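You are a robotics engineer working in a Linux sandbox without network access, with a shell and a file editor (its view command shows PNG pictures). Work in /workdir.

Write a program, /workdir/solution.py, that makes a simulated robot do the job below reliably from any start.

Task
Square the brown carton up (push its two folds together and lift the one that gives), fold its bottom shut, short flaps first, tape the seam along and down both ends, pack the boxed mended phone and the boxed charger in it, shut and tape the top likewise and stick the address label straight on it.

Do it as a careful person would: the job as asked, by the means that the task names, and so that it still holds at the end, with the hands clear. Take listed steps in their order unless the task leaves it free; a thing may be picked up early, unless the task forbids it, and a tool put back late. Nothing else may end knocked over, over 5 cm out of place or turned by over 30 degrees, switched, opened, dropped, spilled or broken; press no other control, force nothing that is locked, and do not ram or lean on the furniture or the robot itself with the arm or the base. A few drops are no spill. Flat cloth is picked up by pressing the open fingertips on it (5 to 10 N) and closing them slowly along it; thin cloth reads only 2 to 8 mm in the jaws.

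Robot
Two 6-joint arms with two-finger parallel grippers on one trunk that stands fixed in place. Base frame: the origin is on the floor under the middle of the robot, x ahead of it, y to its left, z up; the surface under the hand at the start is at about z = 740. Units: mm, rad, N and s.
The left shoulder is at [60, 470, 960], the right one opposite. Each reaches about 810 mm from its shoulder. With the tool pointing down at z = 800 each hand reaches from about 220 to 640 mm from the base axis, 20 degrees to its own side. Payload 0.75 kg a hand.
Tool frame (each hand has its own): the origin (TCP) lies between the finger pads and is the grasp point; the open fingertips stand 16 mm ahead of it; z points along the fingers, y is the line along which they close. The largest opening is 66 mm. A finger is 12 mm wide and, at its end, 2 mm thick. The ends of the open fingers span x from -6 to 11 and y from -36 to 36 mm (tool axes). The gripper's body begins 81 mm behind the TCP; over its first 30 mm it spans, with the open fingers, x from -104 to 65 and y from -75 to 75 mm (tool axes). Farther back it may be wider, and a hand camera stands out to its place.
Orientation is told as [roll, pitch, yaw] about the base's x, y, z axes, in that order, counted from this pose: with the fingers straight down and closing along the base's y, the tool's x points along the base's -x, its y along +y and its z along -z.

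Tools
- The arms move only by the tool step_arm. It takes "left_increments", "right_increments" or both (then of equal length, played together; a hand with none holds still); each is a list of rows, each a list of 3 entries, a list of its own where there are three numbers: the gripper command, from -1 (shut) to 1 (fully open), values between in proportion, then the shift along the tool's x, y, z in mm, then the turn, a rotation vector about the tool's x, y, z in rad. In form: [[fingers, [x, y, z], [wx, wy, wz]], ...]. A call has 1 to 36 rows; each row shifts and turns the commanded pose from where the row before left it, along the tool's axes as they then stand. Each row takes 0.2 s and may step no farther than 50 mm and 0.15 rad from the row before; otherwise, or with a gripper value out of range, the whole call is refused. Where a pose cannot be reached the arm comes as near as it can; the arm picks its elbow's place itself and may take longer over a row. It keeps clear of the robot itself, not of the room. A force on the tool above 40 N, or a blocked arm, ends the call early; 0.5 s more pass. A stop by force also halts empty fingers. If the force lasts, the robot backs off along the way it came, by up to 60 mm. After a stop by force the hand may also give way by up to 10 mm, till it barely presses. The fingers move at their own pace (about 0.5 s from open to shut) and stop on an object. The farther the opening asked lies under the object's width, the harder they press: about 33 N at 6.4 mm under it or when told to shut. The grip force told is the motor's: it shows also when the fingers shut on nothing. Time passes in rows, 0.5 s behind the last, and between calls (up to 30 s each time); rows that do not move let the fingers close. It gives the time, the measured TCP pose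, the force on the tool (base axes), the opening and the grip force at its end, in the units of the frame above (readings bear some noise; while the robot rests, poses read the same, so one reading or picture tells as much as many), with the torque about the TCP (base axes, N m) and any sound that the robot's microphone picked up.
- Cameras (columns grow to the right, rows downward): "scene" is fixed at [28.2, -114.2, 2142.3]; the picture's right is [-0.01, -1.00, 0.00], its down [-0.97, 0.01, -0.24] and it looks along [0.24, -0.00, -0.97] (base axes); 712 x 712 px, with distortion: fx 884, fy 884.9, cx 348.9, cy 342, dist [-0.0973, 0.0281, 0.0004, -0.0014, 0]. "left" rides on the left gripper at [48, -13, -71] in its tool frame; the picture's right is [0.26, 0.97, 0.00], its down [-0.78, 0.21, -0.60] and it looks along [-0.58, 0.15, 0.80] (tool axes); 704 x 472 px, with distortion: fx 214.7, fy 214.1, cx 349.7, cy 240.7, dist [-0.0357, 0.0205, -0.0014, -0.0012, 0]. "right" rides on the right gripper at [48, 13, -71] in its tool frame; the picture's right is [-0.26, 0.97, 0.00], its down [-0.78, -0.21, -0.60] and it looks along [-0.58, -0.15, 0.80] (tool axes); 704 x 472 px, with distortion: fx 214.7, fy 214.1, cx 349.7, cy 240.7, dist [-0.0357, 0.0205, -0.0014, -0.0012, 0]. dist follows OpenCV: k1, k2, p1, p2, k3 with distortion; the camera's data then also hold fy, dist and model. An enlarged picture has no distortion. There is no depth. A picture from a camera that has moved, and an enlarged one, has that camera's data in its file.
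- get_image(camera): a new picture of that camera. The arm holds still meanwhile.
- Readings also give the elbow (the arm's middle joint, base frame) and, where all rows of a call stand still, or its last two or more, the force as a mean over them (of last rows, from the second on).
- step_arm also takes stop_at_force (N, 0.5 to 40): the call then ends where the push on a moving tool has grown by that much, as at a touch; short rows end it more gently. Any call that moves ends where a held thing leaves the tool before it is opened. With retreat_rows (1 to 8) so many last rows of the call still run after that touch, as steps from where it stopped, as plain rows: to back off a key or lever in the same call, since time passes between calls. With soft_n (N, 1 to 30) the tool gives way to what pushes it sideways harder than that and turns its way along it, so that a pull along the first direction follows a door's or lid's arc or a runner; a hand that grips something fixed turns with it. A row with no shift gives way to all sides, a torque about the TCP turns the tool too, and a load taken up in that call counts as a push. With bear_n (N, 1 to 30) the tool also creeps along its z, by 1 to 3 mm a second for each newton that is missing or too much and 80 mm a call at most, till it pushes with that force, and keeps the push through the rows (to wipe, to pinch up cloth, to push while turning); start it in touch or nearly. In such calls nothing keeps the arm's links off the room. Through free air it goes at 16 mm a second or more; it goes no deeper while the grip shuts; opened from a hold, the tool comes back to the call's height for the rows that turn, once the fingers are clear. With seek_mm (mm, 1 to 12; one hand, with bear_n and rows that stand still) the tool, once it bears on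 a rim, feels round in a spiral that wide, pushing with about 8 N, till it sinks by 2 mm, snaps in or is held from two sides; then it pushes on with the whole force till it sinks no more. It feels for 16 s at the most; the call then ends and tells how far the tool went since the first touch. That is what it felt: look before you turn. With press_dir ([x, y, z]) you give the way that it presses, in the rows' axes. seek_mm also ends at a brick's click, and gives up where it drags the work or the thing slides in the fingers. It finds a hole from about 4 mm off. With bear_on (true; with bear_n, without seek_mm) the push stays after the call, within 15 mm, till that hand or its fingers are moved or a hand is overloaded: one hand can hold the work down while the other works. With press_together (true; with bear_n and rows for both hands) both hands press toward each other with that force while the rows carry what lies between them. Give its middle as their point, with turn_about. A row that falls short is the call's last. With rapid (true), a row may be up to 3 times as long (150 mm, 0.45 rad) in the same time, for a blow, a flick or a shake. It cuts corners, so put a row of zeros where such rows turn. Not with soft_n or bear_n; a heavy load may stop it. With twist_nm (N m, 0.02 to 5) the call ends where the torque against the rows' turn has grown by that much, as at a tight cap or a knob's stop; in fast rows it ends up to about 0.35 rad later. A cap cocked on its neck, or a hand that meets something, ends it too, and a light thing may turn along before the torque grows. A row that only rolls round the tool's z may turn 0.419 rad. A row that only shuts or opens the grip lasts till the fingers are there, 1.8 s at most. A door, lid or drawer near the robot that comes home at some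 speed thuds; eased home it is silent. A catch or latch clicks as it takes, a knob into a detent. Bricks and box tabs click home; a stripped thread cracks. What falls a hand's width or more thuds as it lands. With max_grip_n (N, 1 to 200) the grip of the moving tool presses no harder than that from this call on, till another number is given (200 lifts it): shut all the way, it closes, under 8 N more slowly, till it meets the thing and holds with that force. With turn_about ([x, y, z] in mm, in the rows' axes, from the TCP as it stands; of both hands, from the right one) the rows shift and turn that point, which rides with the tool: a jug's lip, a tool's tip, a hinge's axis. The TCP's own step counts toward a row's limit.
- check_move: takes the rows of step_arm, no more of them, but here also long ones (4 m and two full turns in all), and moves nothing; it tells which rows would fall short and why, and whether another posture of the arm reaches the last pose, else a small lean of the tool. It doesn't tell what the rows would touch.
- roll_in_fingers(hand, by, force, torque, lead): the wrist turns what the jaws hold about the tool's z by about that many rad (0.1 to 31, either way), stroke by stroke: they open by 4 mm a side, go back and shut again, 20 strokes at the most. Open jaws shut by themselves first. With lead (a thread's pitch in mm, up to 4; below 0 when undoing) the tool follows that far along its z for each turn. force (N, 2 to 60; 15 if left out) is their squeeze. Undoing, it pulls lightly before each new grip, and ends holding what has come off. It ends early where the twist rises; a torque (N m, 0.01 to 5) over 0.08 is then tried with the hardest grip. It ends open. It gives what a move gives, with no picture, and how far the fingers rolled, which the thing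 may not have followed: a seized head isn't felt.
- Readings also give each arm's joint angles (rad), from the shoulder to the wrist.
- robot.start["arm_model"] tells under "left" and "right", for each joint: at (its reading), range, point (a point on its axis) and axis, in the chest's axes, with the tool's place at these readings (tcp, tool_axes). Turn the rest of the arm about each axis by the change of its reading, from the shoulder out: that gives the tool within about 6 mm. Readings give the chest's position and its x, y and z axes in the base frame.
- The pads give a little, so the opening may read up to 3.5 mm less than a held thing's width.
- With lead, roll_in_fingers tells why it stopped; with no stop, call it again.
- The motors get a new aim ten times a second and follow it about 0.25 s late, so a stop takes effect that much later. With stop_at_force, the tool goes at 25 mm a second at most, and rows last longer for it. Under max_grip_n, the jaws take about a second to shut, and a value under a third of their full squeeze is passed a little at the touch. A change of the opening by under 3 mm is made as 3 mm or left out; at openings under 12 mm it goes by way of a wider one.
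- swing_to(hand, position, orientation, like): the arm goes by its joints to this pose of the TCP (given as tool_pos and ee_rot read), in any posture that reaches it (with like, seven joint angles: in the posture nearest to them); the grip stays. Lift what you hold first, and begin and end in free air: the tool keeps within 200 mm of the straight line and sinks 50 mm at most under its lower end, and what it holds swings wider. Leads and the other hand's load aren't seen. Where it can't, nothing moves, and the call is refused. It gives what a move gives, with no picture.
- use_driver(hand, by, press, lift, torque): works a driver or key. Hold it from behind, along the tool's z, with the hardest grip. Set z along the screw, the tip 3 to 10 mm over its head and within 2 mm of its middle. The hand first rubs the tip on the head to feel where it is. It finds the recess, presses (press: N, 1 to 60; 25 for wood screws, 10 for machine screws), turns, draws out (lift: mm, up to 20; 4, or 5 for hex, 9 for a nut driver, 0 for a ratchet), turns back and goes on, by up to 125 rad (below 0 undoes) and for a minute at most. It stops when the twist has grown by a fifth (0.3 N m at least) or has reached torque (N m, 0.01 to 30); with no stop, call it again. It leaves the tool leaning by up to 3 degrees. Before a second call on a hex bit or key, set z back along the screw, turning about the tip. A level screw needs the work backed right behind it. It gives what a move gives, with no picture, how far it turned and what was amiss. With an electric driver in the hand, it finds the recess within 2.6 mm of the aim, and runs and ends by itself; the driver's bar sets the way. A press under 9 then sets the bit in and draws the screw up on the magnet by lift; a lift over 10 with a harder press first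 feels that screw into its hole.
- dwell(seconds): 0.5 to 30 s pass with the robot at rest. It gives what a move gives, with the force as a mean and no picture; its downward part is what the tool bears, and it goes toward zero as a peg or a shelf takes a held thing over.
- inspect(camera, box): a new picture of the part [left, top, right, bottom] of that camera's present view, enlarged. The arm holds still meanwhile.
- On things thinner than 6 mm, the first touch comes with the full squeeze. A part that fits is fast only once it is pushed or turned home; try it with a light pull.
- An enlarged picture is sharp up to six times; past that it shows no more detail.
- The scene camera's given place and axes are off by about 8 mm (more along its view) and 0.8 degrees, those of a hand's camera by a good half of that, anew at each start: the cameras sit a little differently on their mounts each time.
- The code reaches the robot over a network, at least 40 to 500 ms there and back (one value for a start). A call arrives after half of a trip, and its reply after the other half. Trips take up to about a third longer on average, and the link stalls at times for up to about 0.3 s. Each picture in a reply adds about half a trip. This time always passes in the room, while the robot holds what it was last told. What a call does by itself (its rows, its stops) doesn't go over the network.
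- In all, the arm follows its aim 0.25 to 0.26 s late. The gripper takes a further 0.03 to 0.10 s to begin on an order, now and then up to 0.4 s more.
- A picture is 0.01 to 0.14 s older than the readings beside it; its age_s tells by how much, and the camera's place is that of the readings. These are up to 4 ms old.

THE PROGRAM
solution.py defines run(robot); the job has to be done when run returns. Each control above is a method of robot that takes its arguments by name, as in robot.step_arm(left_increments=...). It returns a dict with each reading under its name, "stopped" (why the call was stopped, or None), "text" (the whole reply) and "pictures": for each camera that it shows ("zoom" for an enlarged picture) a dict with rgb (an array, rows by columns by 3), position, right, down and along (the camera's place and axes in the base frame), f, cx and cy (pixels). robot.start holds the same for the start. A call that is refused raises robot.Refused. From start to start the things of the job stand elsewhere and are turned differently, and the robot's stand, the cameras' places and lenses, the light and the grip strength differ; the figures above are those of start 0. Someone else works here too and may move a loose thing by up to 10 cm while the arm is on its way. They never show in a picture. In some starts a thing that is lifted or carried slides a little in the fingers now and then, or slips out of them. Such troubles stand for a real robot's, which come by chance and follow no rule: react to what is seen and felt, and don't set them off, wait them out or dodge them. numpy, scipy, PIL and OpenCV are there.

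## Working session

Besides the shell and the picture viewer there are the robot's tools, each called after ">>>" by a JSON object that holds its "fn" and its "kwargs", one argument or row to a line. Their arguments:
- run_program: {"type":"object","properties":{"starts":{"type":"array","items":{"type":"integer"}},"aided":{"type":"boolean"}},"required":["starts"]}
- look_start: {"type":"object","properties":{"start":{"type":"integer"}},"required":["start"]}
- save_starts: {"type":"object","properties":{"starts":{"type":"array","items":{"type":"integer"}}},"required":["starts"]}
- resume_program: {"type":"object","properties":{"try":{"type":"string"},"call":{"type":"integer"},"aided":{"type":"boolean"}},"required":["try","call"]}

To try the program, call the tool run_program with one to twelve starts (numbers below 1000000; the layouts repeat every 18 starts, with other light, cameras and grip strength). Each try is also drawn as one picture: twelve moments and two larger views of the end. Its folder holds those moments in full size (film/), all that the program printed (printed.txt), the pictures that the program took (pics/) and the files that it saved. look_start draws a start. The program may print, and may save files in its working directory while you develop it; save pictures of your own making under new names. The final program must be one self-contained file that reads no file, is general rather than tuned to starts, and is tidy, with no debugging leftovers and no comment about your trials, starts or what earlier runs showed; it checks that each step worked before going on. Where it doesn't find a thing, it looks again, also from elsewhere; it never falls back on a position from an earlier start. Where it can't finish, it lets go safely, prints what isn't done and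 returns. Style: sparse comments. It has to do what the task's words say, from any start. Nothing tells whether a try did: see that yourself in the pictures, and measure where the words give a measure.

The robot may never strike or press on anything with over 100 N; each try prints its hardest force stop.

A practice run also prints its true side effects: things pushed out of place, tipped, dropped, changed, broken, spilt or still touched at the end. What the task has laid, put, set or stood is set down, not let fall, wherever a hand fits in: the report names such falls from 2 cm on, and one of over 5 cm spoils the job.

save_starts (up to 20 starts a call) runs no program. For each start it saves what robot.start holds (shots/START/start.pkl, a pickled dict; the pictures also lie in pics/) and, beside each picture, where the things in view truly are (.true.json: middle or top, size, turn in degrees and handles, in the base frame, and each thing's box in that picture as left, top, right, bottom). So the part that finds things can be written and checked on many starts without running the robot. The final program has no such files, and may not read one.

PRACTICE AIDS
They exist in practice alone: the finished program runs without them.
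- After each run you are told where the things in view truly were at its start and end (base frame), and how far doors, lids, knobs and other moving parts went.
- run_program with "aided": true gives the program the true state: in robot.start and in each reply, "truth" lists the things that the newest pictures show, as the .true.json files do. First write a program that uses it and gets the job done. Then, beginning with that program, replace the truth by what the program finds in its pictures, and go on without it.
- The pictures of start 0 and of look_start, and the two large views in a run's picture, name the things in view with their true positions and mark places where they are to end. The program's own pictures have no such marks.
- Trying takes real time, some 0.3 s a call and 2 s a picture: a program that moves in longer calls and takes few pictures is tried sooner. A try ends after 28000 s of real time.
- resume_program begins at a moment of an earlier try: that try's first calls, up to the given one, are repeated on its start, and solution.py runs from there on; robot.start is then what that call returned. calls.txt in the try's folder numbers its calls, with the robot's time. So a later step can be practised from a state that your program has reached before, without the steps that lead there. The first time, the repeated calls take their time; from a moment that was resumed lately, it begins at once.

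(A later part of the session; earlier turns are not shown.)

View /workdir/runs/086_start4/film.png

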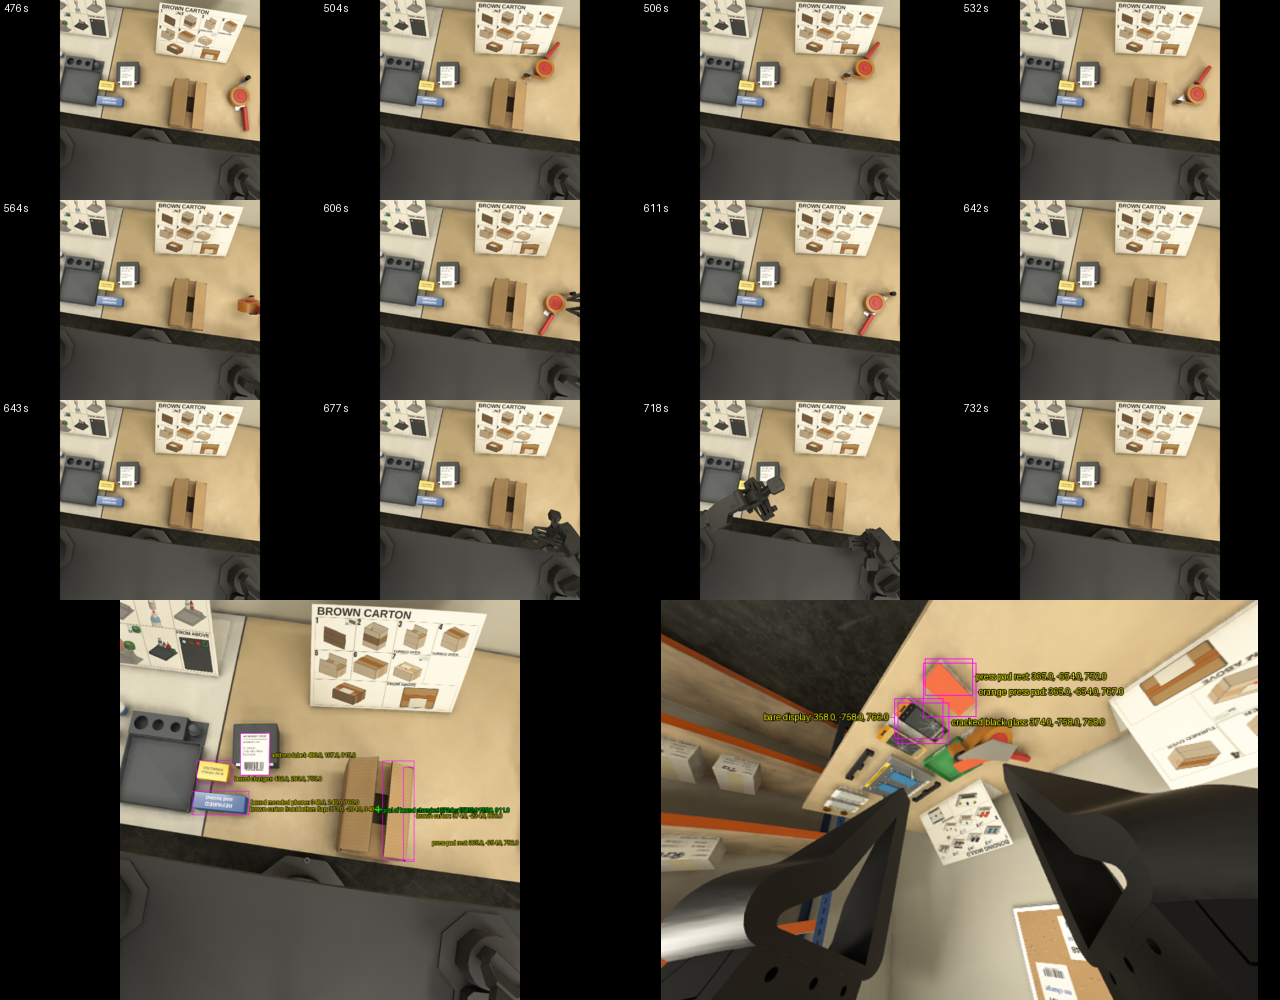

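```bash
cd /workdir && cat src/b_cal.py src/e_fit.py; head -30 runs/086_start4/log.txt
```

```text
# ------------------------------------------------------------- calibration

VIEWS = {'left': [[-.6, .52, .73, -.05, 1.94, .54], [-.23, .25, 1.87, -1.16, 1.13, 1.99],
                  [.4, -.04, 2.39, -.9, 1.2, 1.75], [.05, .24, 1.79, -.88, 1.35, -.54],
                  [-.53, .14, 2.01, -1.44, .83, -1.12], [-.61, -.03, 1.85, -.93, .36, .96],
                  [-1.38, -.25, 2.2, 1.13, .75, -1.13], [-1.3, -.07, 2.11, .88, 1.01, -2.26]],
         'right': [[1.59, -.3, 2.25, -1.17, 1.43, 1.36], [1.32, -.03, 2.39, -1.59, .45, 1.5],
                   [.73, .36, 1.11, -.44, 1.96, 2.03], [.42, .47, 1.03, .87, 1.6, .73],
                   [.02, .27, 1.85, .93, 1.29, -1.7], [-.54, .08, 2.33, 1.12, 1.63, .23],
                   [.6, .07, 2.16, 1.46, .52, .83], [-.37, -.72, 2.38, 1.05, 1.07, .39]]}
# Planes on which pictures are laid flat for matching: corner, step to the right, step down, size.
SHEETS = [(vec(780, 650, 785), vec(0, -1.1, 0), vec(-1.1, 0, 0), (1300, 600)),
          (vec(790, 150, 1060), vec(0, -1.1, 0), vec(-0.45, 0, -1), (720, 340))]
# Unknowns: camera shift, camera turn and, for an arm, joint offsets and shift of its base.
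UNKNOWNS = {'left': slice(0, 15), 'right': slice(15, 30), 'scene': slice(30, 36)}
SPREAD = np.r_[np.tile([3, 3, 7] + [.006] * 3 + [.02, .01, .01, .05, .03, .03, 4, 4, 1.5], 2), [8] * 3, [.012] * 3]


class View:
    """A picture with its camera; q holds the joint angles for a hand's camera."""

    def __init__(self, picture, camera, q=None):
        self.rgb, self.camera, self.q = picture['rgb'], camera, q
        u, _, vt = np.linalg.svd(np.c_[picture['right'], picture['down'], picture['along']])
        self.told = self.c, self.R = vec(*picture['position']), u @ vt
        self.f = vec(picture['f'], picture.get('fy', picture['f']))
        self.middle = vec(picture['cx'], picture['cy']) - 0.5
        self.dist = vec(*picture.get('dist', [0] * 5))
        self.size = vec(*self.rgb.shape[1::-1])

    def corrected(self, unknowns):
        (c, R), x = self.told, unknowns[UNKNOWNS[self.camera]]
        if self.q is None:
            return c + x[:3], R @ from_rotvec(x[3:6])
        (p0, R0), (p1, R1) = forward(self.camera, self.q), forward(self.camera, self.q + x[6:12])
        return p1 + x[12:] + R1 @ (R0.T @ (c - p0) + x[:3]), R1 @ R0.T @ R @ from_rotvec(x[3:6])

    def project(self, points):
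        d = (points - self.c) @ self.R
        x, y = np.moveaxis(np.clip(d[..., :2] / np.maximum(d[..., 2:], 1e-3), -3, 3), -1, 0)
        k1, k2, p1, p2, k3 = self.dist
        r = x * x + y * y
        return np.stack([x * k + 2 * p1 * x * y + p2 * (r + 2 * x * x),
                         y * k + p1 * (r + 2 * y * y) + 2 * p2 * x * y], -1) * self.f + self.middle

    def inside(self, pixels, border=0):
        return ((pixels > border) & (pixels < self.size - 1 - border)).all(-1)

    def reduced(self, k):
        view = copy(self)
        view.rgb = cv2.resize(self.rgb, None, fx=1 / k, fy=1 / k, interpolation=cv2.INTER_AREA)
        view.f, view.middle, view.size = self.f / k, (self.middle + 0.5) / k - 0.5, self.size / k
        return view

    def sheet(self, corner, right, down, size):
        """The picture laid onto a plane, and where that plane is in view."""
        i, j = np.meshgrid(np.arange(size[0]), np.arange(size[1]))
        pixels = self.project(corner + i[..., None] * right + j[..., None] * down).astype(np.float32)
        return cv2.remap(self.rgb, pixels, None, cv2.INTER_CUBIC, borderMode=cv2.BORDER_REPLICATE), self.inside(pixels)


def features(view, sheet):
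    """Rays (camera axes) to the picture's corners and blobs, and what they look like."""
    image, seen = view.sheet(*sheet)
    image = cv2.cvtColor(image, cv2.COLOR_RGB2GRAY)
    sift = cv2.SIFT_create(1200, contrastThreshold=0.02)
    found = sift.detect(image, cv2.erode(seen.astype(np.uint8), np.ones((9, 9))))
    found = {(round(k.pt[0]), round(k.pt[1])): k for k in found if k.size < 14}
    if len(found) < 5:
        return None
    found, looks = sift.compute(image, [cv2.KeyPoint(*k.pt, k.size, 0, k.response, k.octave) for k in found.values()])
    xy = np.array([k.pt for k in found]) - 0.25
    rays = (sheet[0] + xy[:, :1] * sheet[1] + xy[:, 1:] * sheet[2] - view.c) @ view.R
    return unit(rays), np.sqrt(looks / np.maximum(looks.sum(1, keepdims=True), 1))


def meet(c1, d1, c2, d2):
    """How far two rays miss each other, how far along each that is, and the sine between them."""
    n = np.cross(d1, d2)
    nn = np.maximum((n * n).sum(-1), 1e-9)
    b = c2 - c1
    return (b * n).sum(-1) / np.sqrt(nn), (np.cross(b, d2) * n).sum(-1) / nn, (np.cross(b, d1) * n).sum(-1) / nn, np.sqrt(nn)


def matches(views):
    """Rows of: two views, and the ray in each to one and the same feature."""
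    out = []
    for sheet in SHEETS:
        found = [features(view, sheet) for view in views]
        for i, j in product(range(len(views)), repeat=2):
            if j >= i or not found[i] or not found[j] or views[i].camera == views[j].camera == 'scene':
                continue
            likeness = found[i][1] @ found[j][1].T
            best = likeness.argmax(1)
            second, first = np.sqrt(np.maximum(2 - 2 * np.sort(likeness, 1)[:, -2:], 0)).T
            rays = found[i][0], found[j][0][best]
            miss, t1, t2, sine = meet(views[i].c, rays[0] @ views[i].R.T, views[j].c, rays[1] @ views[j].R.T)
            height = views[i].c[2] + t1 * (rays[0] @ views[i].R[2])
            good = np.flatnonzero((first < 0.8 * second) & (first < 0.5) & (likeness.argmax(0)[best] == np.arange(len(best)))
                                  & (abs(miss) < 70) & (t1 > 90) & (t2 > 90) & (abs(height - 875) < 275) & (sine > 0.15))
            if len(good) >= 4:
                out += [(i, j, *rays[0][k], *rays[1][k]) for k in good[np.argsort(first[good])][:60]]
    return np.array(out).reshape(-1, 8)


def calibrate(views):
    """The errors of joints and cameras that make the views agree, and how many matches bear them out."""
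    pairs = matches(views)
    first, second = pairs[:, :2].T.astype(int)
    focal = vec(*[min(view.f[0], 2000) for view in views])

    def misses(x):
        c, R = map(np.array, zip(*[view.corrected(x) for view in views]))
        miss, t1, t2, _ = meet(c[first], np.einsum('nij,nj->ni', R[first], pairs[:, 2:5]),
                               c[second], np.einsum('nij,nj->ni', R[second], pairs[:, 5:]))
        return miss, np.sqrt((t1 / focal[first]) ** 2 + (t2 / focal[second]) ** 2 + 1)

    x = np.zeros(len(SPREAD))
    for scale in (12, 6, 3, 1.5, 1, 0.6, 0.4, 0.4, 0.4):
        miss, noise = misses(x)
        weight = 1 / (1 + (miss / noise / scale) ** 2) / noise / max(scale, 1)
        J = np.array([(misses(x + dx)[0] - miss) * weight / 0.01 for dx in np.diag(SPREAD * 0.01)]).T
        x = x - SPREAD * np.linalg.solve(J.T @ J + np.eye(len(x)), J.T @ (miss * weight) + x / SPREAD)
    miss, noise = misses(x)
    return x, (abs(miss) < noise).sum()


class Eyes:
    """Takes pictures, with the cameras' places put right."""

    def __init__(self, rig):
        self.rig = rig
        self.errors = np.zeros(len(SPREAD))
        self.whole = View(rig.robot.start['pictures']['scene'], 'scene')

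    def view(self, picture, camera):
        view = View(picture, camera, self.rig.arm[camera].q if camera in SIDES else None)
        view.c, view.R = view.corrected(self.errors)
        return view

    def picture(self, camera):
        return self.view(self.rig.call('get_image', camera=camera)['pictures'][camera], camera)

    def zoom(self, centre, half, whole=None):
        """An enlarged part of the scene camera's view, or of the given one."""
        whole = whole if whole and whole.camera in SIDES else self.whole
        reach = min(half * whole.f[0] / norm(centre - whole.c), whole.size.min() / 2 - 1)
        middle = np.clip(whole.project(centre), reach, whole.size - reach)
        box = [int(k) for k in np.r_[middle - reach, middle + reach]]
        return self.view(self.rig.call('inspect', camera=whole.camera, box=box)['pictures']['zoom'], whole.camera)

    def calibrate(self):
        rig = self.rig
        rig.glide(PARK)
        views = [self.zoom(vec(480, 80, 780), 330), self.zoom(vec(520, -340, 780), 330)]
        for goals in zip(*VIEWS.values()):
            rig.glide({side: vec(*q) for side, q in zip(SIDES, goals)})
            views += [self.picture(side) for side in SIDES]
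        rig.glide(PARK)
        self.errors, support = calibrate(views)
        if support < 300:
            raise Failed('the cameras could not be calibrated')
        for side, arm in rig.arm.items():
            arm.offsets, arm.shift = np.split(self.errors[UNKNOWNS[side]][6:], [6])
            rig.swing(side, PARK[side])
        for view in views + [self.whole]:
            view.c, view.R = view.corrected(self.errors)
        return views


# ----------------------------------------------- fitting shapes to pictures

CORNERS = np.array(list(product((-1, 1), repeat=3)))
EDGES = np.array([(i, j) for i in range(8) for j in range(i) if i ^ j in (1, 2, 4)])

FAINT = 0.012

Shape = namedtuple('Shape', 'boxes lines', defaults=(np.zeros((0, 2, 3)),))
Fit = namedtuple('Fit', 'x score count')


def segments(shape):
    return np.vstack([shape.lines] + [(box.centre + CORNERS * box.half @ box.R.T)[EDGES] for box in shape.boxes])


def polyline(points):
    return np.stack([points[:-1], points[1:]], 1)


def arc(centre, R, radius, count, first=0, last=360):
    return polyline(centre + np.array([heading(a) for a in np.linspace(first, last, count + 1)]) * radius @ R.T)


def hidden(points, eye, boxes, balls=()):
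    """Which points lie behind boxes or balls."""
    out = np.zeros(points.shape[:-1], bool)
    for box in boxes:
        t = np.array([side * (box.half - 0.4) - (points - box.centre) @ box.R for side in (-1, 1)]) / ((eye - points) @ box.R + 1e-9)
        out |= np.maximum(t.min(0).max(-1), 0) < np.minimum(t.max(0).min(-1), 1)
    rays, far = unit(points - eye), norm(points - eye)
    for *centre, radius in balls:
        along = rays @ (centre - eye)
        out |= norm(centre - eye) ** 2 - along ** 2 + (along - np.clip(along, 0, far)) ** 2 < radius ** 2
    return out


def tones(rgb):
    """Brightness and two colour differences, all independent of the light's strength."""
    r, g, b = np.moveaxis(np.log(cv2.GaussianBlur(rgb.astype(np.float32), (0, 0), 0.7) + 15), -1, 0)
    return np.dstack([(r + g + b) / 3, 2 * (r - g), 1.2 * (g - b)])


def sample(image, pixels):
    flat = pixels.reshape(-1, 2).astype(np.float32)
    padded = np.vstack([flat, np.zeros((-len(flat) % 1000, 2), np.float32)]).reshape(-1, 1000, 2)
    values = cv2.remap(image, padded, None, cv2.INTER_LINEAR).reshape(padded.shape[0] * 1000, -1)
    return values[:len(flat)].reshape(pixels.shape[:-1] + (-1,))


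class Edges:
    """The edges in a view, but for those behind the given boxes and balls."""

    def __init__(self, view, boxes=(), balls=()):
        self.view, self.image = view, tones(view.rgb)
        self.boxes, self.balls = list(boxes), [ball for ball in balls if norm(ball[:3] - view.c) > ball[3] + 5]

    def sees(self, points, boxes=()):
        return self.view.inside(self.view.project(points), 4) & ~hidden(points, self.view.c, self.boxes + list(boxes), self.balls)

    def at(self, points):
        return sample(self.image, self.view.project(points))

    def pieces(self, shape, length):
        """The shape's edges in short pieces: the segment and the stretch of it for each one that is in view."""
        lines = segments(shape)
        counts = np.round(norm(lines[:, 1] - lines[:, 0]) / length + 0.1).astype(int)
        index = np.repeat(np.arange(len(lines)), counts)
        t = (np.concatenate([np.arange(n) for n in counts])[:, None] + np.linspace(0.1, 0.9, 9)) / counts[index, None]
        points = on_lines(lines, index, t[:, ::4])
        pixels = self.view.project(points)
        seen = self.sees(points, shape.boxes).all(1) & (norm(pixels[:, 2] - pixels[:, 0]) > 4)
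        if len(shape.boxes) > 1:
            seen &= (gaps_to(shape.boxes, np.c_[points[:, 1], np.zeros(len(t))][:, None]) < 0.5).sum(1) < 2
        return index[seen], t[seen]

    def peaks(self, pixels, normals, reach):
        """Offsets and strengths of the edges that run along each piece."""
        offsets = np.arange(-16, 17)
        profile = sample(self.image, pixels[:, :, None] + normals[:, None, None] * offsets[:, None]).mean(1)
        slope = norm(profile[:, 2:] - profile[:, :-2]) / 2
        before, here, after = slope[:, :-2], slope[:, 1:-1], slope[:, 2:]
        faint = FAINT ** 2 + (3 * np.percentile(slope, 30, axis=1, keepdims=True)) ** 2
        strength = (here > before) * (here >= after) * (abs(offsets[2:-2]) <= reach) * here ** 2 / (here ** 2 + faint)
        places = offsets[2:-2] + np.clip((after - before) / (4 * here - 2 * after - 2 * before + 1e-9), -0.5, 0.5)
        best = np.argsort(-strength, 1)[:, :8]
        return np.take_along_axis(places, best, 1), np.take_along_axis(strength, best, 1)

    def linearised(self, shapes, reach, length):
        """Per piece: how it shifts from the first shape to the others, and the edges near it."""
        index, t = self.pieces(shapes[0], length)
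        if not len(index):
            return None
        pixels = self.view.project(on_lines(segments(shapes[0]), index, t))
        normals = unit(pixels[:, -1] - pixels[:, 0]) @ [[0, 1], [-1, 0]]
        shifts = [((self.view.project(on_lines(segments(shape), index, t[:, 4:5]))[:, 0] - pixels[:, 4]) * normals).sum(1)
                  for shape in shapes[1:]]
        return np.array(shifts).reshape(-1, len(index)).T, *self.peaks(pixels, normals, reach)

    def directions(self, centre):
        """Each pixel's nearby edges as a vector of twice their angle; none where a level is hidden."""
        scale, level = self.view.f[0] / norm(self.view.c - centre), grid(centre, 450, 6)
        dy, dx = np.gradient(cv2.GaussianBlur(self.image, (0, 0), 1), axis=(0, 1))
        energy = cv2.GaussianBlur((dx * dx + dy * dy).sum(-1), (0, 0), 3) + (FAINT / 2) ** 2
        for pixel in self.view.project(level[hidden(level, self.view.c, self.boxes, self.balls)]).astype(int):
            cv2.circle(energy, pixel.tolist(), int(16 * scale + 1), 1e9, -1)
        return cv2.GaussianBlur(np.dstack([(dx * dx - dy * dy).sum(-1), 2 * (dx * dy).sum(-1)]) / energy[..., None], (0, 0), 2.5 * scale)


def on_lines(lines, index, t):
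    return lines[index, None, 0] + (lines[index, None, 1] - lines[index, None, 0]) * t[..., None]


def refine(pictures, shape, x, spread, rounds=((14, 2.5), (8, 1.5), (5, 0.9)), length=12, guess=None):
    """The parameters near x at which the shape's edges best lie on those of the pictures."""
    random, spread = np.random.default_rng(0), vec(*spread)
    x, guess = vec(*x), vec(*x if guess is None else guess)
    for reach, width in rounds:
        shapes = [shape(*x + dx) for dx in np.vstack([0 * x, np.diag(spread * 0.05)])]
        parts = [part for picture in pictures for part in [picture.linearised(shapes, reach, length)] if part]
        if not parts:
            return Fit(x, 0, 0)
        J, places, strengths = map(np.vstack, zip(*parts))
        grid = np.arange(-4 * reach - 4, 4 * reach + 5) / 4
        table = (strengths[..., None] * np.exp(-0.5 * ((grid - places[..., None]) / width) ** 2)).max(1)
        table[:, [0, -1]] = 0

        def support(steps):
            columns = np.clip(np.rint((steps @ J.T / 0.05 - grid[0]) * 4).astype(int), 0, len(grid) - 1)
            return table[np.arange(len(J)), columns].sum(-1)

        step, scatter = 0 * x, np.eye(len(x)) * min(1, reach / 10) ** 2
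        for _ in range(9):
            steps = np.vstack([step, random.multivariate_normal(step, scatter, 500)])
            gain = support(steps) - 0.5 * ((steps + (x - guess) / spread) ** 2).sum(1)
            best = steps[np.argsort(-gain)[:40]]
            step, scatter = best[0], np.cov(best.T) * 1.2 + np.eye(len(x)) * 1e-5
        x = x + step * spread
    return Fit(x, support(step) / (len(J) + 6), len(J))


def grid(centre, reach, step=5, axes=np.eye(3)):
    """Level points around a centre, as far as reach along the first two axes."""
    i, j = np.meshgrid(*[np.arange(-(k // step), k // step + 1) * step for k in np.broadcast_to(reach, 2)], indexing='ij')
    return centre + i[..., None] * axes[:, 0] + j[..., None] * axes[:, 1]


def search(picture, shape, places, azimuths, count=4):
    """The likeliest x, y and azimuth for a shape that keeps its form."""
    view, centre = picture.view, np.median(places, 0)
    field = picture.directions(centre)
    found = []
    for az in azimuths:
        placed = shape(*centre[:2], az)
        index, t = picture.pieces(placed, 12)
        if len(index) > 10:
            ends = on_lines(segments(placed), index, t[:, 3:6:2])[::len(index) // 100 + 1]
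            dx, dy = unit(np.diff(view.project(ends), axis=1)[:, 0]).T
            along = sample(field, view.project(ends.mean(1) + (places - centre)[:, None])) * np.c_[dy * dy - dx * dx, -2 * dx * dy]
            scores = along.sum(2).mean(1)
            found += [(scores[k], *places[k, :2], az) for k in np.argsort(-scores)[:25]]
    out = []
    for _, *x in sorted(found, reverse=True):
        if len(out) < count and all(norm((vec(*x) - other) * (1, 1, 1.5)) > 18 for other in out):
            out.append(x)
    return out
211 ==== STEP 7 tape the bottom
211 #### ROUND 0
212 SEE gun [448 -466 769] 10 n1 t0 sc0.64 true[444 -471 769] 10 tilt0 0.1s
213 step 1 t477 r[228 -565 1140] e[-2 1 -0] F[1 1 1] Ty0.02 g65.9  
214 step 11 t480 r[410 -490 849] e[-0 0 -0] F[1 -1 3] Ty0.06 g65.9  
216 SEE confirm gun[61] 0.0s
217 step 6 t483 r[409 -490 768] e[-1 -0 -1] F[2 0 2] Ty0.10 g65.9  
218 step 1 t484 r[409 -490 767] e[-2 -0 -2] F[1 1 4] Ty-0.05 g21.6  
219 step 15 t487 r[450 -461 871] e[-1 -1 -4] F[1 -0 -1] Ty0.10 g21.6  
220 step 20 t492 r[473 -357 1101] e[1 -0 -6] F[-0 -1 -7] Ty0.14 g21.6  
221 SEE held_gun [-1 0 2 0 -0 0] sc0.59 true[1 -1 -6 -0 1 -0] roller err[2 4 -2] 0.4s
222 step 4 t494 r[460 -376 1072] e[-2 1 -3] F[1 0 -2] Ty0.20 g21.6  
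223 step 4 t495 r[442 -397 1026] e[-5 2 -4] F[1 1 -2] Ty0.21 g21.6  
224 step 1 t496 r[437 -402 1015] e[-5 2 -4] F[-0 -0 -3] Ty0.23 g21.6  
225 step 1 t497 r[437 -402 1016] e[-2 3 -1] F[-0 0 1] Ty-0.02 g65.9 thud 
226 dwel 0 t500 l[215 581 1138] e[-2 -1 -2] F[-1 -0 -0] Ty0.03 g0.0 r[437 -402 1016] e[-2 1 -1] F[1 0 1] Ty0.00 g65.9  
227 step 2 t500 r[438 -403 1078] e[-1 0 1] F[0 2 -3] Ty0.00 g65.9  
228 step 16 t504 r[229 -565 1140] e[-1 1 0] F[3 -1 4] Ty0.06 g65.9  
230 FELL {'name': 'red tape gun', 'centre': [629.0, -419.0, 796.0], 'size': [307.0, 125.0, 58.0], 'yaw': 172.0, 'tilt': 63, 'foot_top_z': [682.0, 909.0], 'handles': [[723.0, -423.0, 781.0]]}
230 #### ROUND 1
233 SEE gun [664 -358 769] 159 n1 t0 sc0.60 true[629 -419 796] 172 tilt63 4.4s
234 step 1 t512 r[228 -565 1139] e[-1 1 -1] F[-0 1 -0] Ty-0.05 g0.0  
235 step 20 t517 r[624 -356 889] e[2 -2 0] F[-8 -1 1] Ty0.09 g0.0  
237 SEE confirm gun[65] 0.0s
238 step 36 t526 r[485 -436 884] e[1 -2 2] F[-1 0 -3] Ty-0.13 g0.0  
239 step 19 t530 r[229 -567 1140] e[-1 -1 0] F[2 -1 2] Ty-0.05 g0.0  
243 SEE gun [528 -442 769] 150 n1 t0 sc0.54 true[523 -446 769] 149 tilt0 3.6s
244 step 1 t536 r[228 -566 1138] e[-1 0 -2] F[0 0 0] Ty0.11 g55.6  
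245 step 27 t542 r[623 -477 848] e[2 -2 -1] F[-10 -1 -1] Ty-0.10 g55.6  
247 SEE confirm gun[56] 0.1s
```

```bash
cd /workdir; cat b.sh; cat dev/harness.py
```

```text
#!/bin/bash
# ./b.sh [-r RUN STEP] [python assignments]   builds the practice program
cd /workdir; R="RESUME=None"
if [ "$1" = -r ]; then
  f=$(find runs/$2* -name "mark_$3.pkl" | head -1)
  R=$(python3 -c "
import base64,pickle,sys,zlib
b=open('$f','rb').read();print('RESUME=%r'%base64.b64encode(zlib.compress(b)));print('$f call',pickle.loads(b)[1],file=sys.stderr)")
  shift 3
fi
(cat src/*.py dev/harness.py; echo "$R"; echo "UNTIL=99;SHOW=()"; for a in "$@"; do echo "$a"; done) > solution.py; python3 -m py_compile solution.py; date


# ---- practice harness
GUN_MIDDLE=vec(153.5,17,0)
import pickle,base64,time,traceback
LOG=open('log.txt','w') if not globals().get('OFFLINE') else open('/tmp/log.txt','w')
T={};NOW={};SHOTS=[];N=[0]
def log(*a): print(N[0],*a,file=LOG,flush=True)
def fm(v): return '['+' '.join(f'{x:.0f}' for x in np.ravel(v))+']'
def fc(c):
    if isinstance(c,Lying): return f'L({c.x:.0f},{c.y:.0f},{c.az:.0f}) th{c.angle:.1f}'
    if isinstance(c,Standing): return f'S({c.x:.0f},{c.y:.0f},{c.az:.0f}) z{c.level:.0f} s{fm(c.shorts)} l{fm(c.longs)} k{c.skew:.1f}'
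    return str(c)
def absorb(r):
    if r.get('truth'):
        NOW.clear()
        for t in r['truth']: NOW[t['name'].replace('brown carton ','')]=t
        T.update(NOW)
_call=Rig.call
def call(self,name,**k):
    try: r=_call(self,name,**k)
    except Failed as e: N[0]+=REFUSED_COUNTS;log(name,'REFUSED',e);raise
    N[0]+=1;absorb(r)
    if name in('step_arm','dwell'):
        sides=[s for s in SIDES if s+'_increments' in k or name=='dwell'];self.pending=(name,sides,len(k.get(sides[0]+'_increments',[])),r.get('heard'),r['stopped'],r.get('clock'))
        if r['stopped'] or name=='dwell' or 'max_grip_n' in k: flush(self)
    elif r.get('stopped') or r.get('heard'): log(name,r.get('stopped'),r.get('heard'))
    return r
REFUSED_COUNTS=1
def flush(rig):
    p=rig.__dict__.pop('pending',None)
    if p: log(p[0][:4],p[2],f't{p[5]:.0f}',' '.join(f'{s[0]}{fm(a.p)} e{fm(a.lag())} F{fm(a.force)} Ty{a.torque[1]:.2f} g{a.gap:.1f}' for s in p[1] for a in [rig.arm[s]]),p[3] or '',p[4] or '')
_play=Rig.play
def play(self,paths,**o):
    for side in paths:
        if self.arm[side].command is None: self.swing(side,self.arm[side].q)
    size=4 if any(self.arm[s].weight>3 for s in paths) else 36
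    self.rows(*next(iter(paths.items())))
    for i in range(0,min(map(len,paths.values())),size): _play(self,{s:p[i:i+size] for s,p in paths.items()},**o);flush(self)
Rig.call,Rig.play=call,play
_view=Eyes.view
def view(self,picture,camera):
    v=_view(self,picture,camera);v.n=N[0];SHOTS.append(v);return v
Eyes.view=view
def true_carton(guess):
    t=T['brown carton'];P=lambda k:vec(*NOW[k]['pivot'])
    th=next((a+b*NOW[k]['now'] for k,a,b in(('left wall',0,1),('right wall',0,1),('back wall',180,-1)) if k in NOW),None)
    if th is None: th=T['left wall']['now']
    if t['tilt']<20 and t['centre'][2]<760: return Lying(*t['centre'][:2],t['yaw'],th)
    if abs(t['tilt']-90)>12: raise Failed(f'carton tumbled {t}')
    c=vec(*t['centre']);e='bottom' if c[2]>830 else 'top';w=heading(t['yaw']);n=across(w);n=n*np.sign(n@(vec(*T['inside']['top'])-c))
    cs,sn=cos_sin(th);m=c+n*76.8*sn+w*75*cs;az=guess.az+wrap(t['yaw']-guess.az,180);u,v=heading(az),heading(az+90)
    longs,shorts=list(getattr(guess,'longs',(0,0))),list(getattr(guess,'shorts',(0,0)))
    for k,d,axis,out in(('front',-n,v,longs),('back',n,v,longs),('left',-w,u,shorts),('right',w,u,shorts)):
        if f'{k} {e} flap' in NOW: out[int(d@axis>0)]=NOW[f'{k} {e} flap']['now']
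    return Standing(*m[:2],az,RIM_ON_FLAPS if e=='bottom' else RIM_UPRIGHT,tuple(shorts),tuple(longs),(90-th)*np.sign((w@u)*(n@v)))
NAMES={'charger':'boxed charger','phone':'boxed mended phone'}
def true_item(name):
    t=T[NAMES[name]];half=ITEMS[name]/2
    if t['tilt']>45: half=half[[0,2,1]]
    return Box(vec(*t['centre']),turn(Z,t['yaw']),half)
def true_gun():
    t=T['red tape gun'];Q=turn(Z,t['yaw']);return Frame(vec(*t['centre'])-Q@GUN_MIDDLE,Q)
def true_label():
    t=T['address label'];return Frame(vec(*t['centre']),turn(Z,wrap(t['yaw']+90,180)))
class Free: pass
class TrueSight: pass
def true_held_gun(a):
    t=T['red tape gun'];c,h=(a.R.T@(vec(*p)-a.p) for p in(t['centre'],t['handles'][0]));d=DOWN@(c-h)
    G=DOWN@turn(Y,-np.degrees(np.arctan2(d[2],d[0])))@turn(Z,np.degrees(np.arctan2(d[1],np.hypot(d[0],d[2])))-10.3)
    return Frame(c-G@GUN_MIDDLE,G)
def par(h,h0): R=h.R@h0.R.T;return np.r_[h.p+h.R@GRASP-h0.p-h0.R@GRASP,np.degrees(rotvec(R))]
SCORE=[0]
_refine=refine
def refine(*a,**k):
    f=_refine(*a,**k);SCORE.append(f.score);return f
def versus(s,k,a,r):
    if r is None: return 'None'
    if k=='carton':
        try: t=true_carton(r)
        except Exception as e: return fc(r)+f' truth? {e}'
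        return f"{fc(r)} sc{s.found['carton'][1]:.2f} err{fm([r.x-t.x,r.y-t.y,wrap(r.az-t.az,180)])}"+('' if type(t) is type(r) and t.level==r.level else ' WRONG STATE')+(f' true th{t.angle}' if isinstance(t,Lying) else f' true k{t.skew:.1f}')
    if k=='item': t=true_item(a[0]);return f"{a[0]} {fm(r.centre)} sc{s.found[a[0]][1]:.2f} err{fm([*(r.centre-t.centre),wrap(azimuth(r.R[:,0])-azimuth(t.R[:,0]),180)])}"
    if k=='gun': t=T['red tape gun'];return f"{fm(r.p+r.R@GUN_MIDDLE)} {azimuth(r.R[:,0]):.0f} n{r.R[2,2]:.0f} t{r.R[2,1]:.0f} sc{s.found[k][1]:.2f} true{fm(t['centre'])} {t['yaw']:.0f} tilt{t['tilt']}"
    if k in('gun','label'): t=true_gun() if k=='gun' else true_label();return f"{fm(r.p)} {azimuth(r.R[:,0]):.0f} sc{s.found[k][1]:.2f} err{fm([*(r.p-t.p),wrap(azimuth(r.R[:,0])-azimuth(t.R[:,0]))])}"
    if k=='held_gun':
        arm=s.rig.arm['right'];t=true_held_gun(arm);return f"{fm(par(r,SQUARE_HOLD))} sc{max(SCORE[2::2]):.2f} true{fm(par(t,SQUARE_HOLD))} roller err{fm(arm.R@(r.p+r.R@ROLLER-t.p-t.R@ROLLER))}"
    if k=='inside': t=true_item(a[0]);return f"{a[0]} {fm(r.centre)} {fm(r.half)} sc{s.found[a[0]][1]:.2f} err{fm([*(r.centre-t.centre),wrap(azimuth(r.R[:,0])-azimuth(t.R[:,0]),180)])} along {(r.centre-a[1].at(0))@a[1].u:.0f}"
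    if k=='held_item': return f"{fm(r.p-a[0].p)} {fm(np.degrees(rotvec(r.R@a[0].R.T)))} sc{max(SCORE[2::2]):.2f}"
    if k=='survey': return ' '.join([fc(r.flat),*[versus(s,'item',[n],b) for n,b in r.items.items()],versus(s,'gun',0,r.gun),versus(s,'label',0,r.label),f'front {r.front}'])
    return str(np.round(r,1)) if k in('held_label','label_at') else str(r)
def plain(x):
    if hasattr(x,'_fields'): return (type(x).__name__,[plain(k) for k in x],'nt')
    if isinstance(x,dict): return {k:plain(v) for k,v in x.items()}
    if isinstance(x,(tuple,list)): return type(x)(plain(k) for k in x)
    if type(x).__name__ in('Job','Rig','Arm','Planner','Eyes','View','Free','Sight','TrueSight','Recorded'): return (type(x).__name__,id(x),'ref')
    return x
def freeze(root,skip=('robot','rgb','swept','cache','found','near')):
    objs={}
    def walk(x):
        if isinstance(x,dict): [walk(v) for v in x.values()]
        elif isinstance(x,(tuple,list)): [walk(v) for v in x]
        elif isinstance(plain(x),tuple) and id(x) not in objs:
            d={k:v for k,v in x.__dict__.items() if k not in skip};objs[id(x)]=plain(d);walk(d)
    walk(root);return plain(root),objs
def thaw(frozen):
    root,objs=frozen;made={}
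    def up(x):
        if isinstance(x,tuple) and len(x)==3 and isinstance(x[2],str) and x[2]=='nt': return globals()[x[0]](*[up(k) for k in x[1]])
        if isinstance(x,tuple) and len(x)==3 and isinstance(x[2],str) and x[2]=='ref':
            if x[1] not in made: c=globals()[x[0]];made[x[1]]=o=c.__new__(c);o.__dict__.update(up(objs[x[1]]))
            return made[x[1]]
        if isinstance(x,dict): return {k:up(v) for k,v in x.items()}
        if isinstance(x,(tuple,list)): return type(x)(up(k) for k in x)
        return x
    return up(root)
RECORD=[]
class Recorded:
    def __init__(s,inner): s.inner=inner
    def __getattr__(s,k):
        if k=='inner' or k.startswith('__'): raise AttributeError(k)
        f=getattr(s.inner,k)
        if not callable(f): return f
        def g(*a):
            SHOTS.clear();del SCORE[1:];r=None;t0=time.process_time()
            try: r=f(*a);return r
            finally:
                try: text=versus(s.inner,k,a,r) if k!='confirm' else a[0]+fm(vec(*SCORE[1:])*100)
                except Exception as e: text=f'{fc(r)} ({e!r})'
                log('SEE',k,text,f'{time.process_time()-t0:.1f}s')
                RECORD.append(freeze(dict(kind=k,args=a,result=r,views=list(SHOTS),arm=s.inner.rig.arm,truth=dict(NOW),step=STEP[0])))
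        return g
STEP=[0]
def run(robot):
    first=0;absorb(robot.start)
    if RESUME:
        import zlib
        first,N[0],known,st=pickle.loads(zlib.decompress(base64.b64decode(RESUME)));job=thaw(st);T.update(known);job.rig.robot=robot;job.rig.boxes=job.planner.boxes;job.planner.swept=[]
        job.sight=job.sight.inner
        job.sight.found={};job.gun_home=job.planner.layout.gun;job.__dict__.setdefault('charger_end',1)
    else: job=Job(robot)
    job.sight=Recorded(job.sight);steps=job.steps();t0=time.process_time();line=[]
    try:
        for k in range(first,min(len(steps),UNTIL)):
            STEP[0]=k
            if k: pickle.dump((k,N[0],T,freeze(job)),open(f'mark_{k}.pkl','wb'))
            log('==== STEP',k,steps[k][0])
            def step():
                try: steps[k][1]()
                except Failed as e: log('FAILED',e,'<'.join(f'{f.name}:{f.lineno}' for f in traceback.extract_tb(e.__traceback__)[::-1]));print(f'  @{N[0]} step {k}',end=' ');raise
            job.attempt(step);log('DONE',fc(job.carton))
            if k in SHOW: print(k,fc(job.carton))
            if k==18 and 'address label' in T:
                c=true_carton(job.carton.facing(0));t=T['address label'];d=vec(*t['centre'])-c.at(0);print('label',fm([d@c.u,d@c.v,d[2]]),'skew',round(wrap(t['yaw']+90-c.az,180),1),t['tilt'])
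        else:
            if UNTIL<len(steps): pickle.dump((UNTIL,N[0],T,freeze(job)),open(f'mark_{UNTIL}.pkl','wb'))
    except Failed: print('NOT DONE from',k,steps[k][0])
    finally: pickle.dump(RECORD,open('record.pkl','wb'));print('calls',N[0],'cpu',round(time.process_time()-t0))
```

```bash
cd /workdir && grep -l -i "slipped" runs/*/log.txt runs/*/printed.txt 2>/dev/null | head -40; grep -c thud runs/0[78]*/log.txt | grep -v ':0'
```

```text
runs/075_start3/log.txt:1
runs/085_start4/log.txt:1
runs/086_start4/log.txt:2
```

```bash
cd /workdir
./b.sh
```

```text
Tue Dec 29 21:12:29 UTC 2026
```

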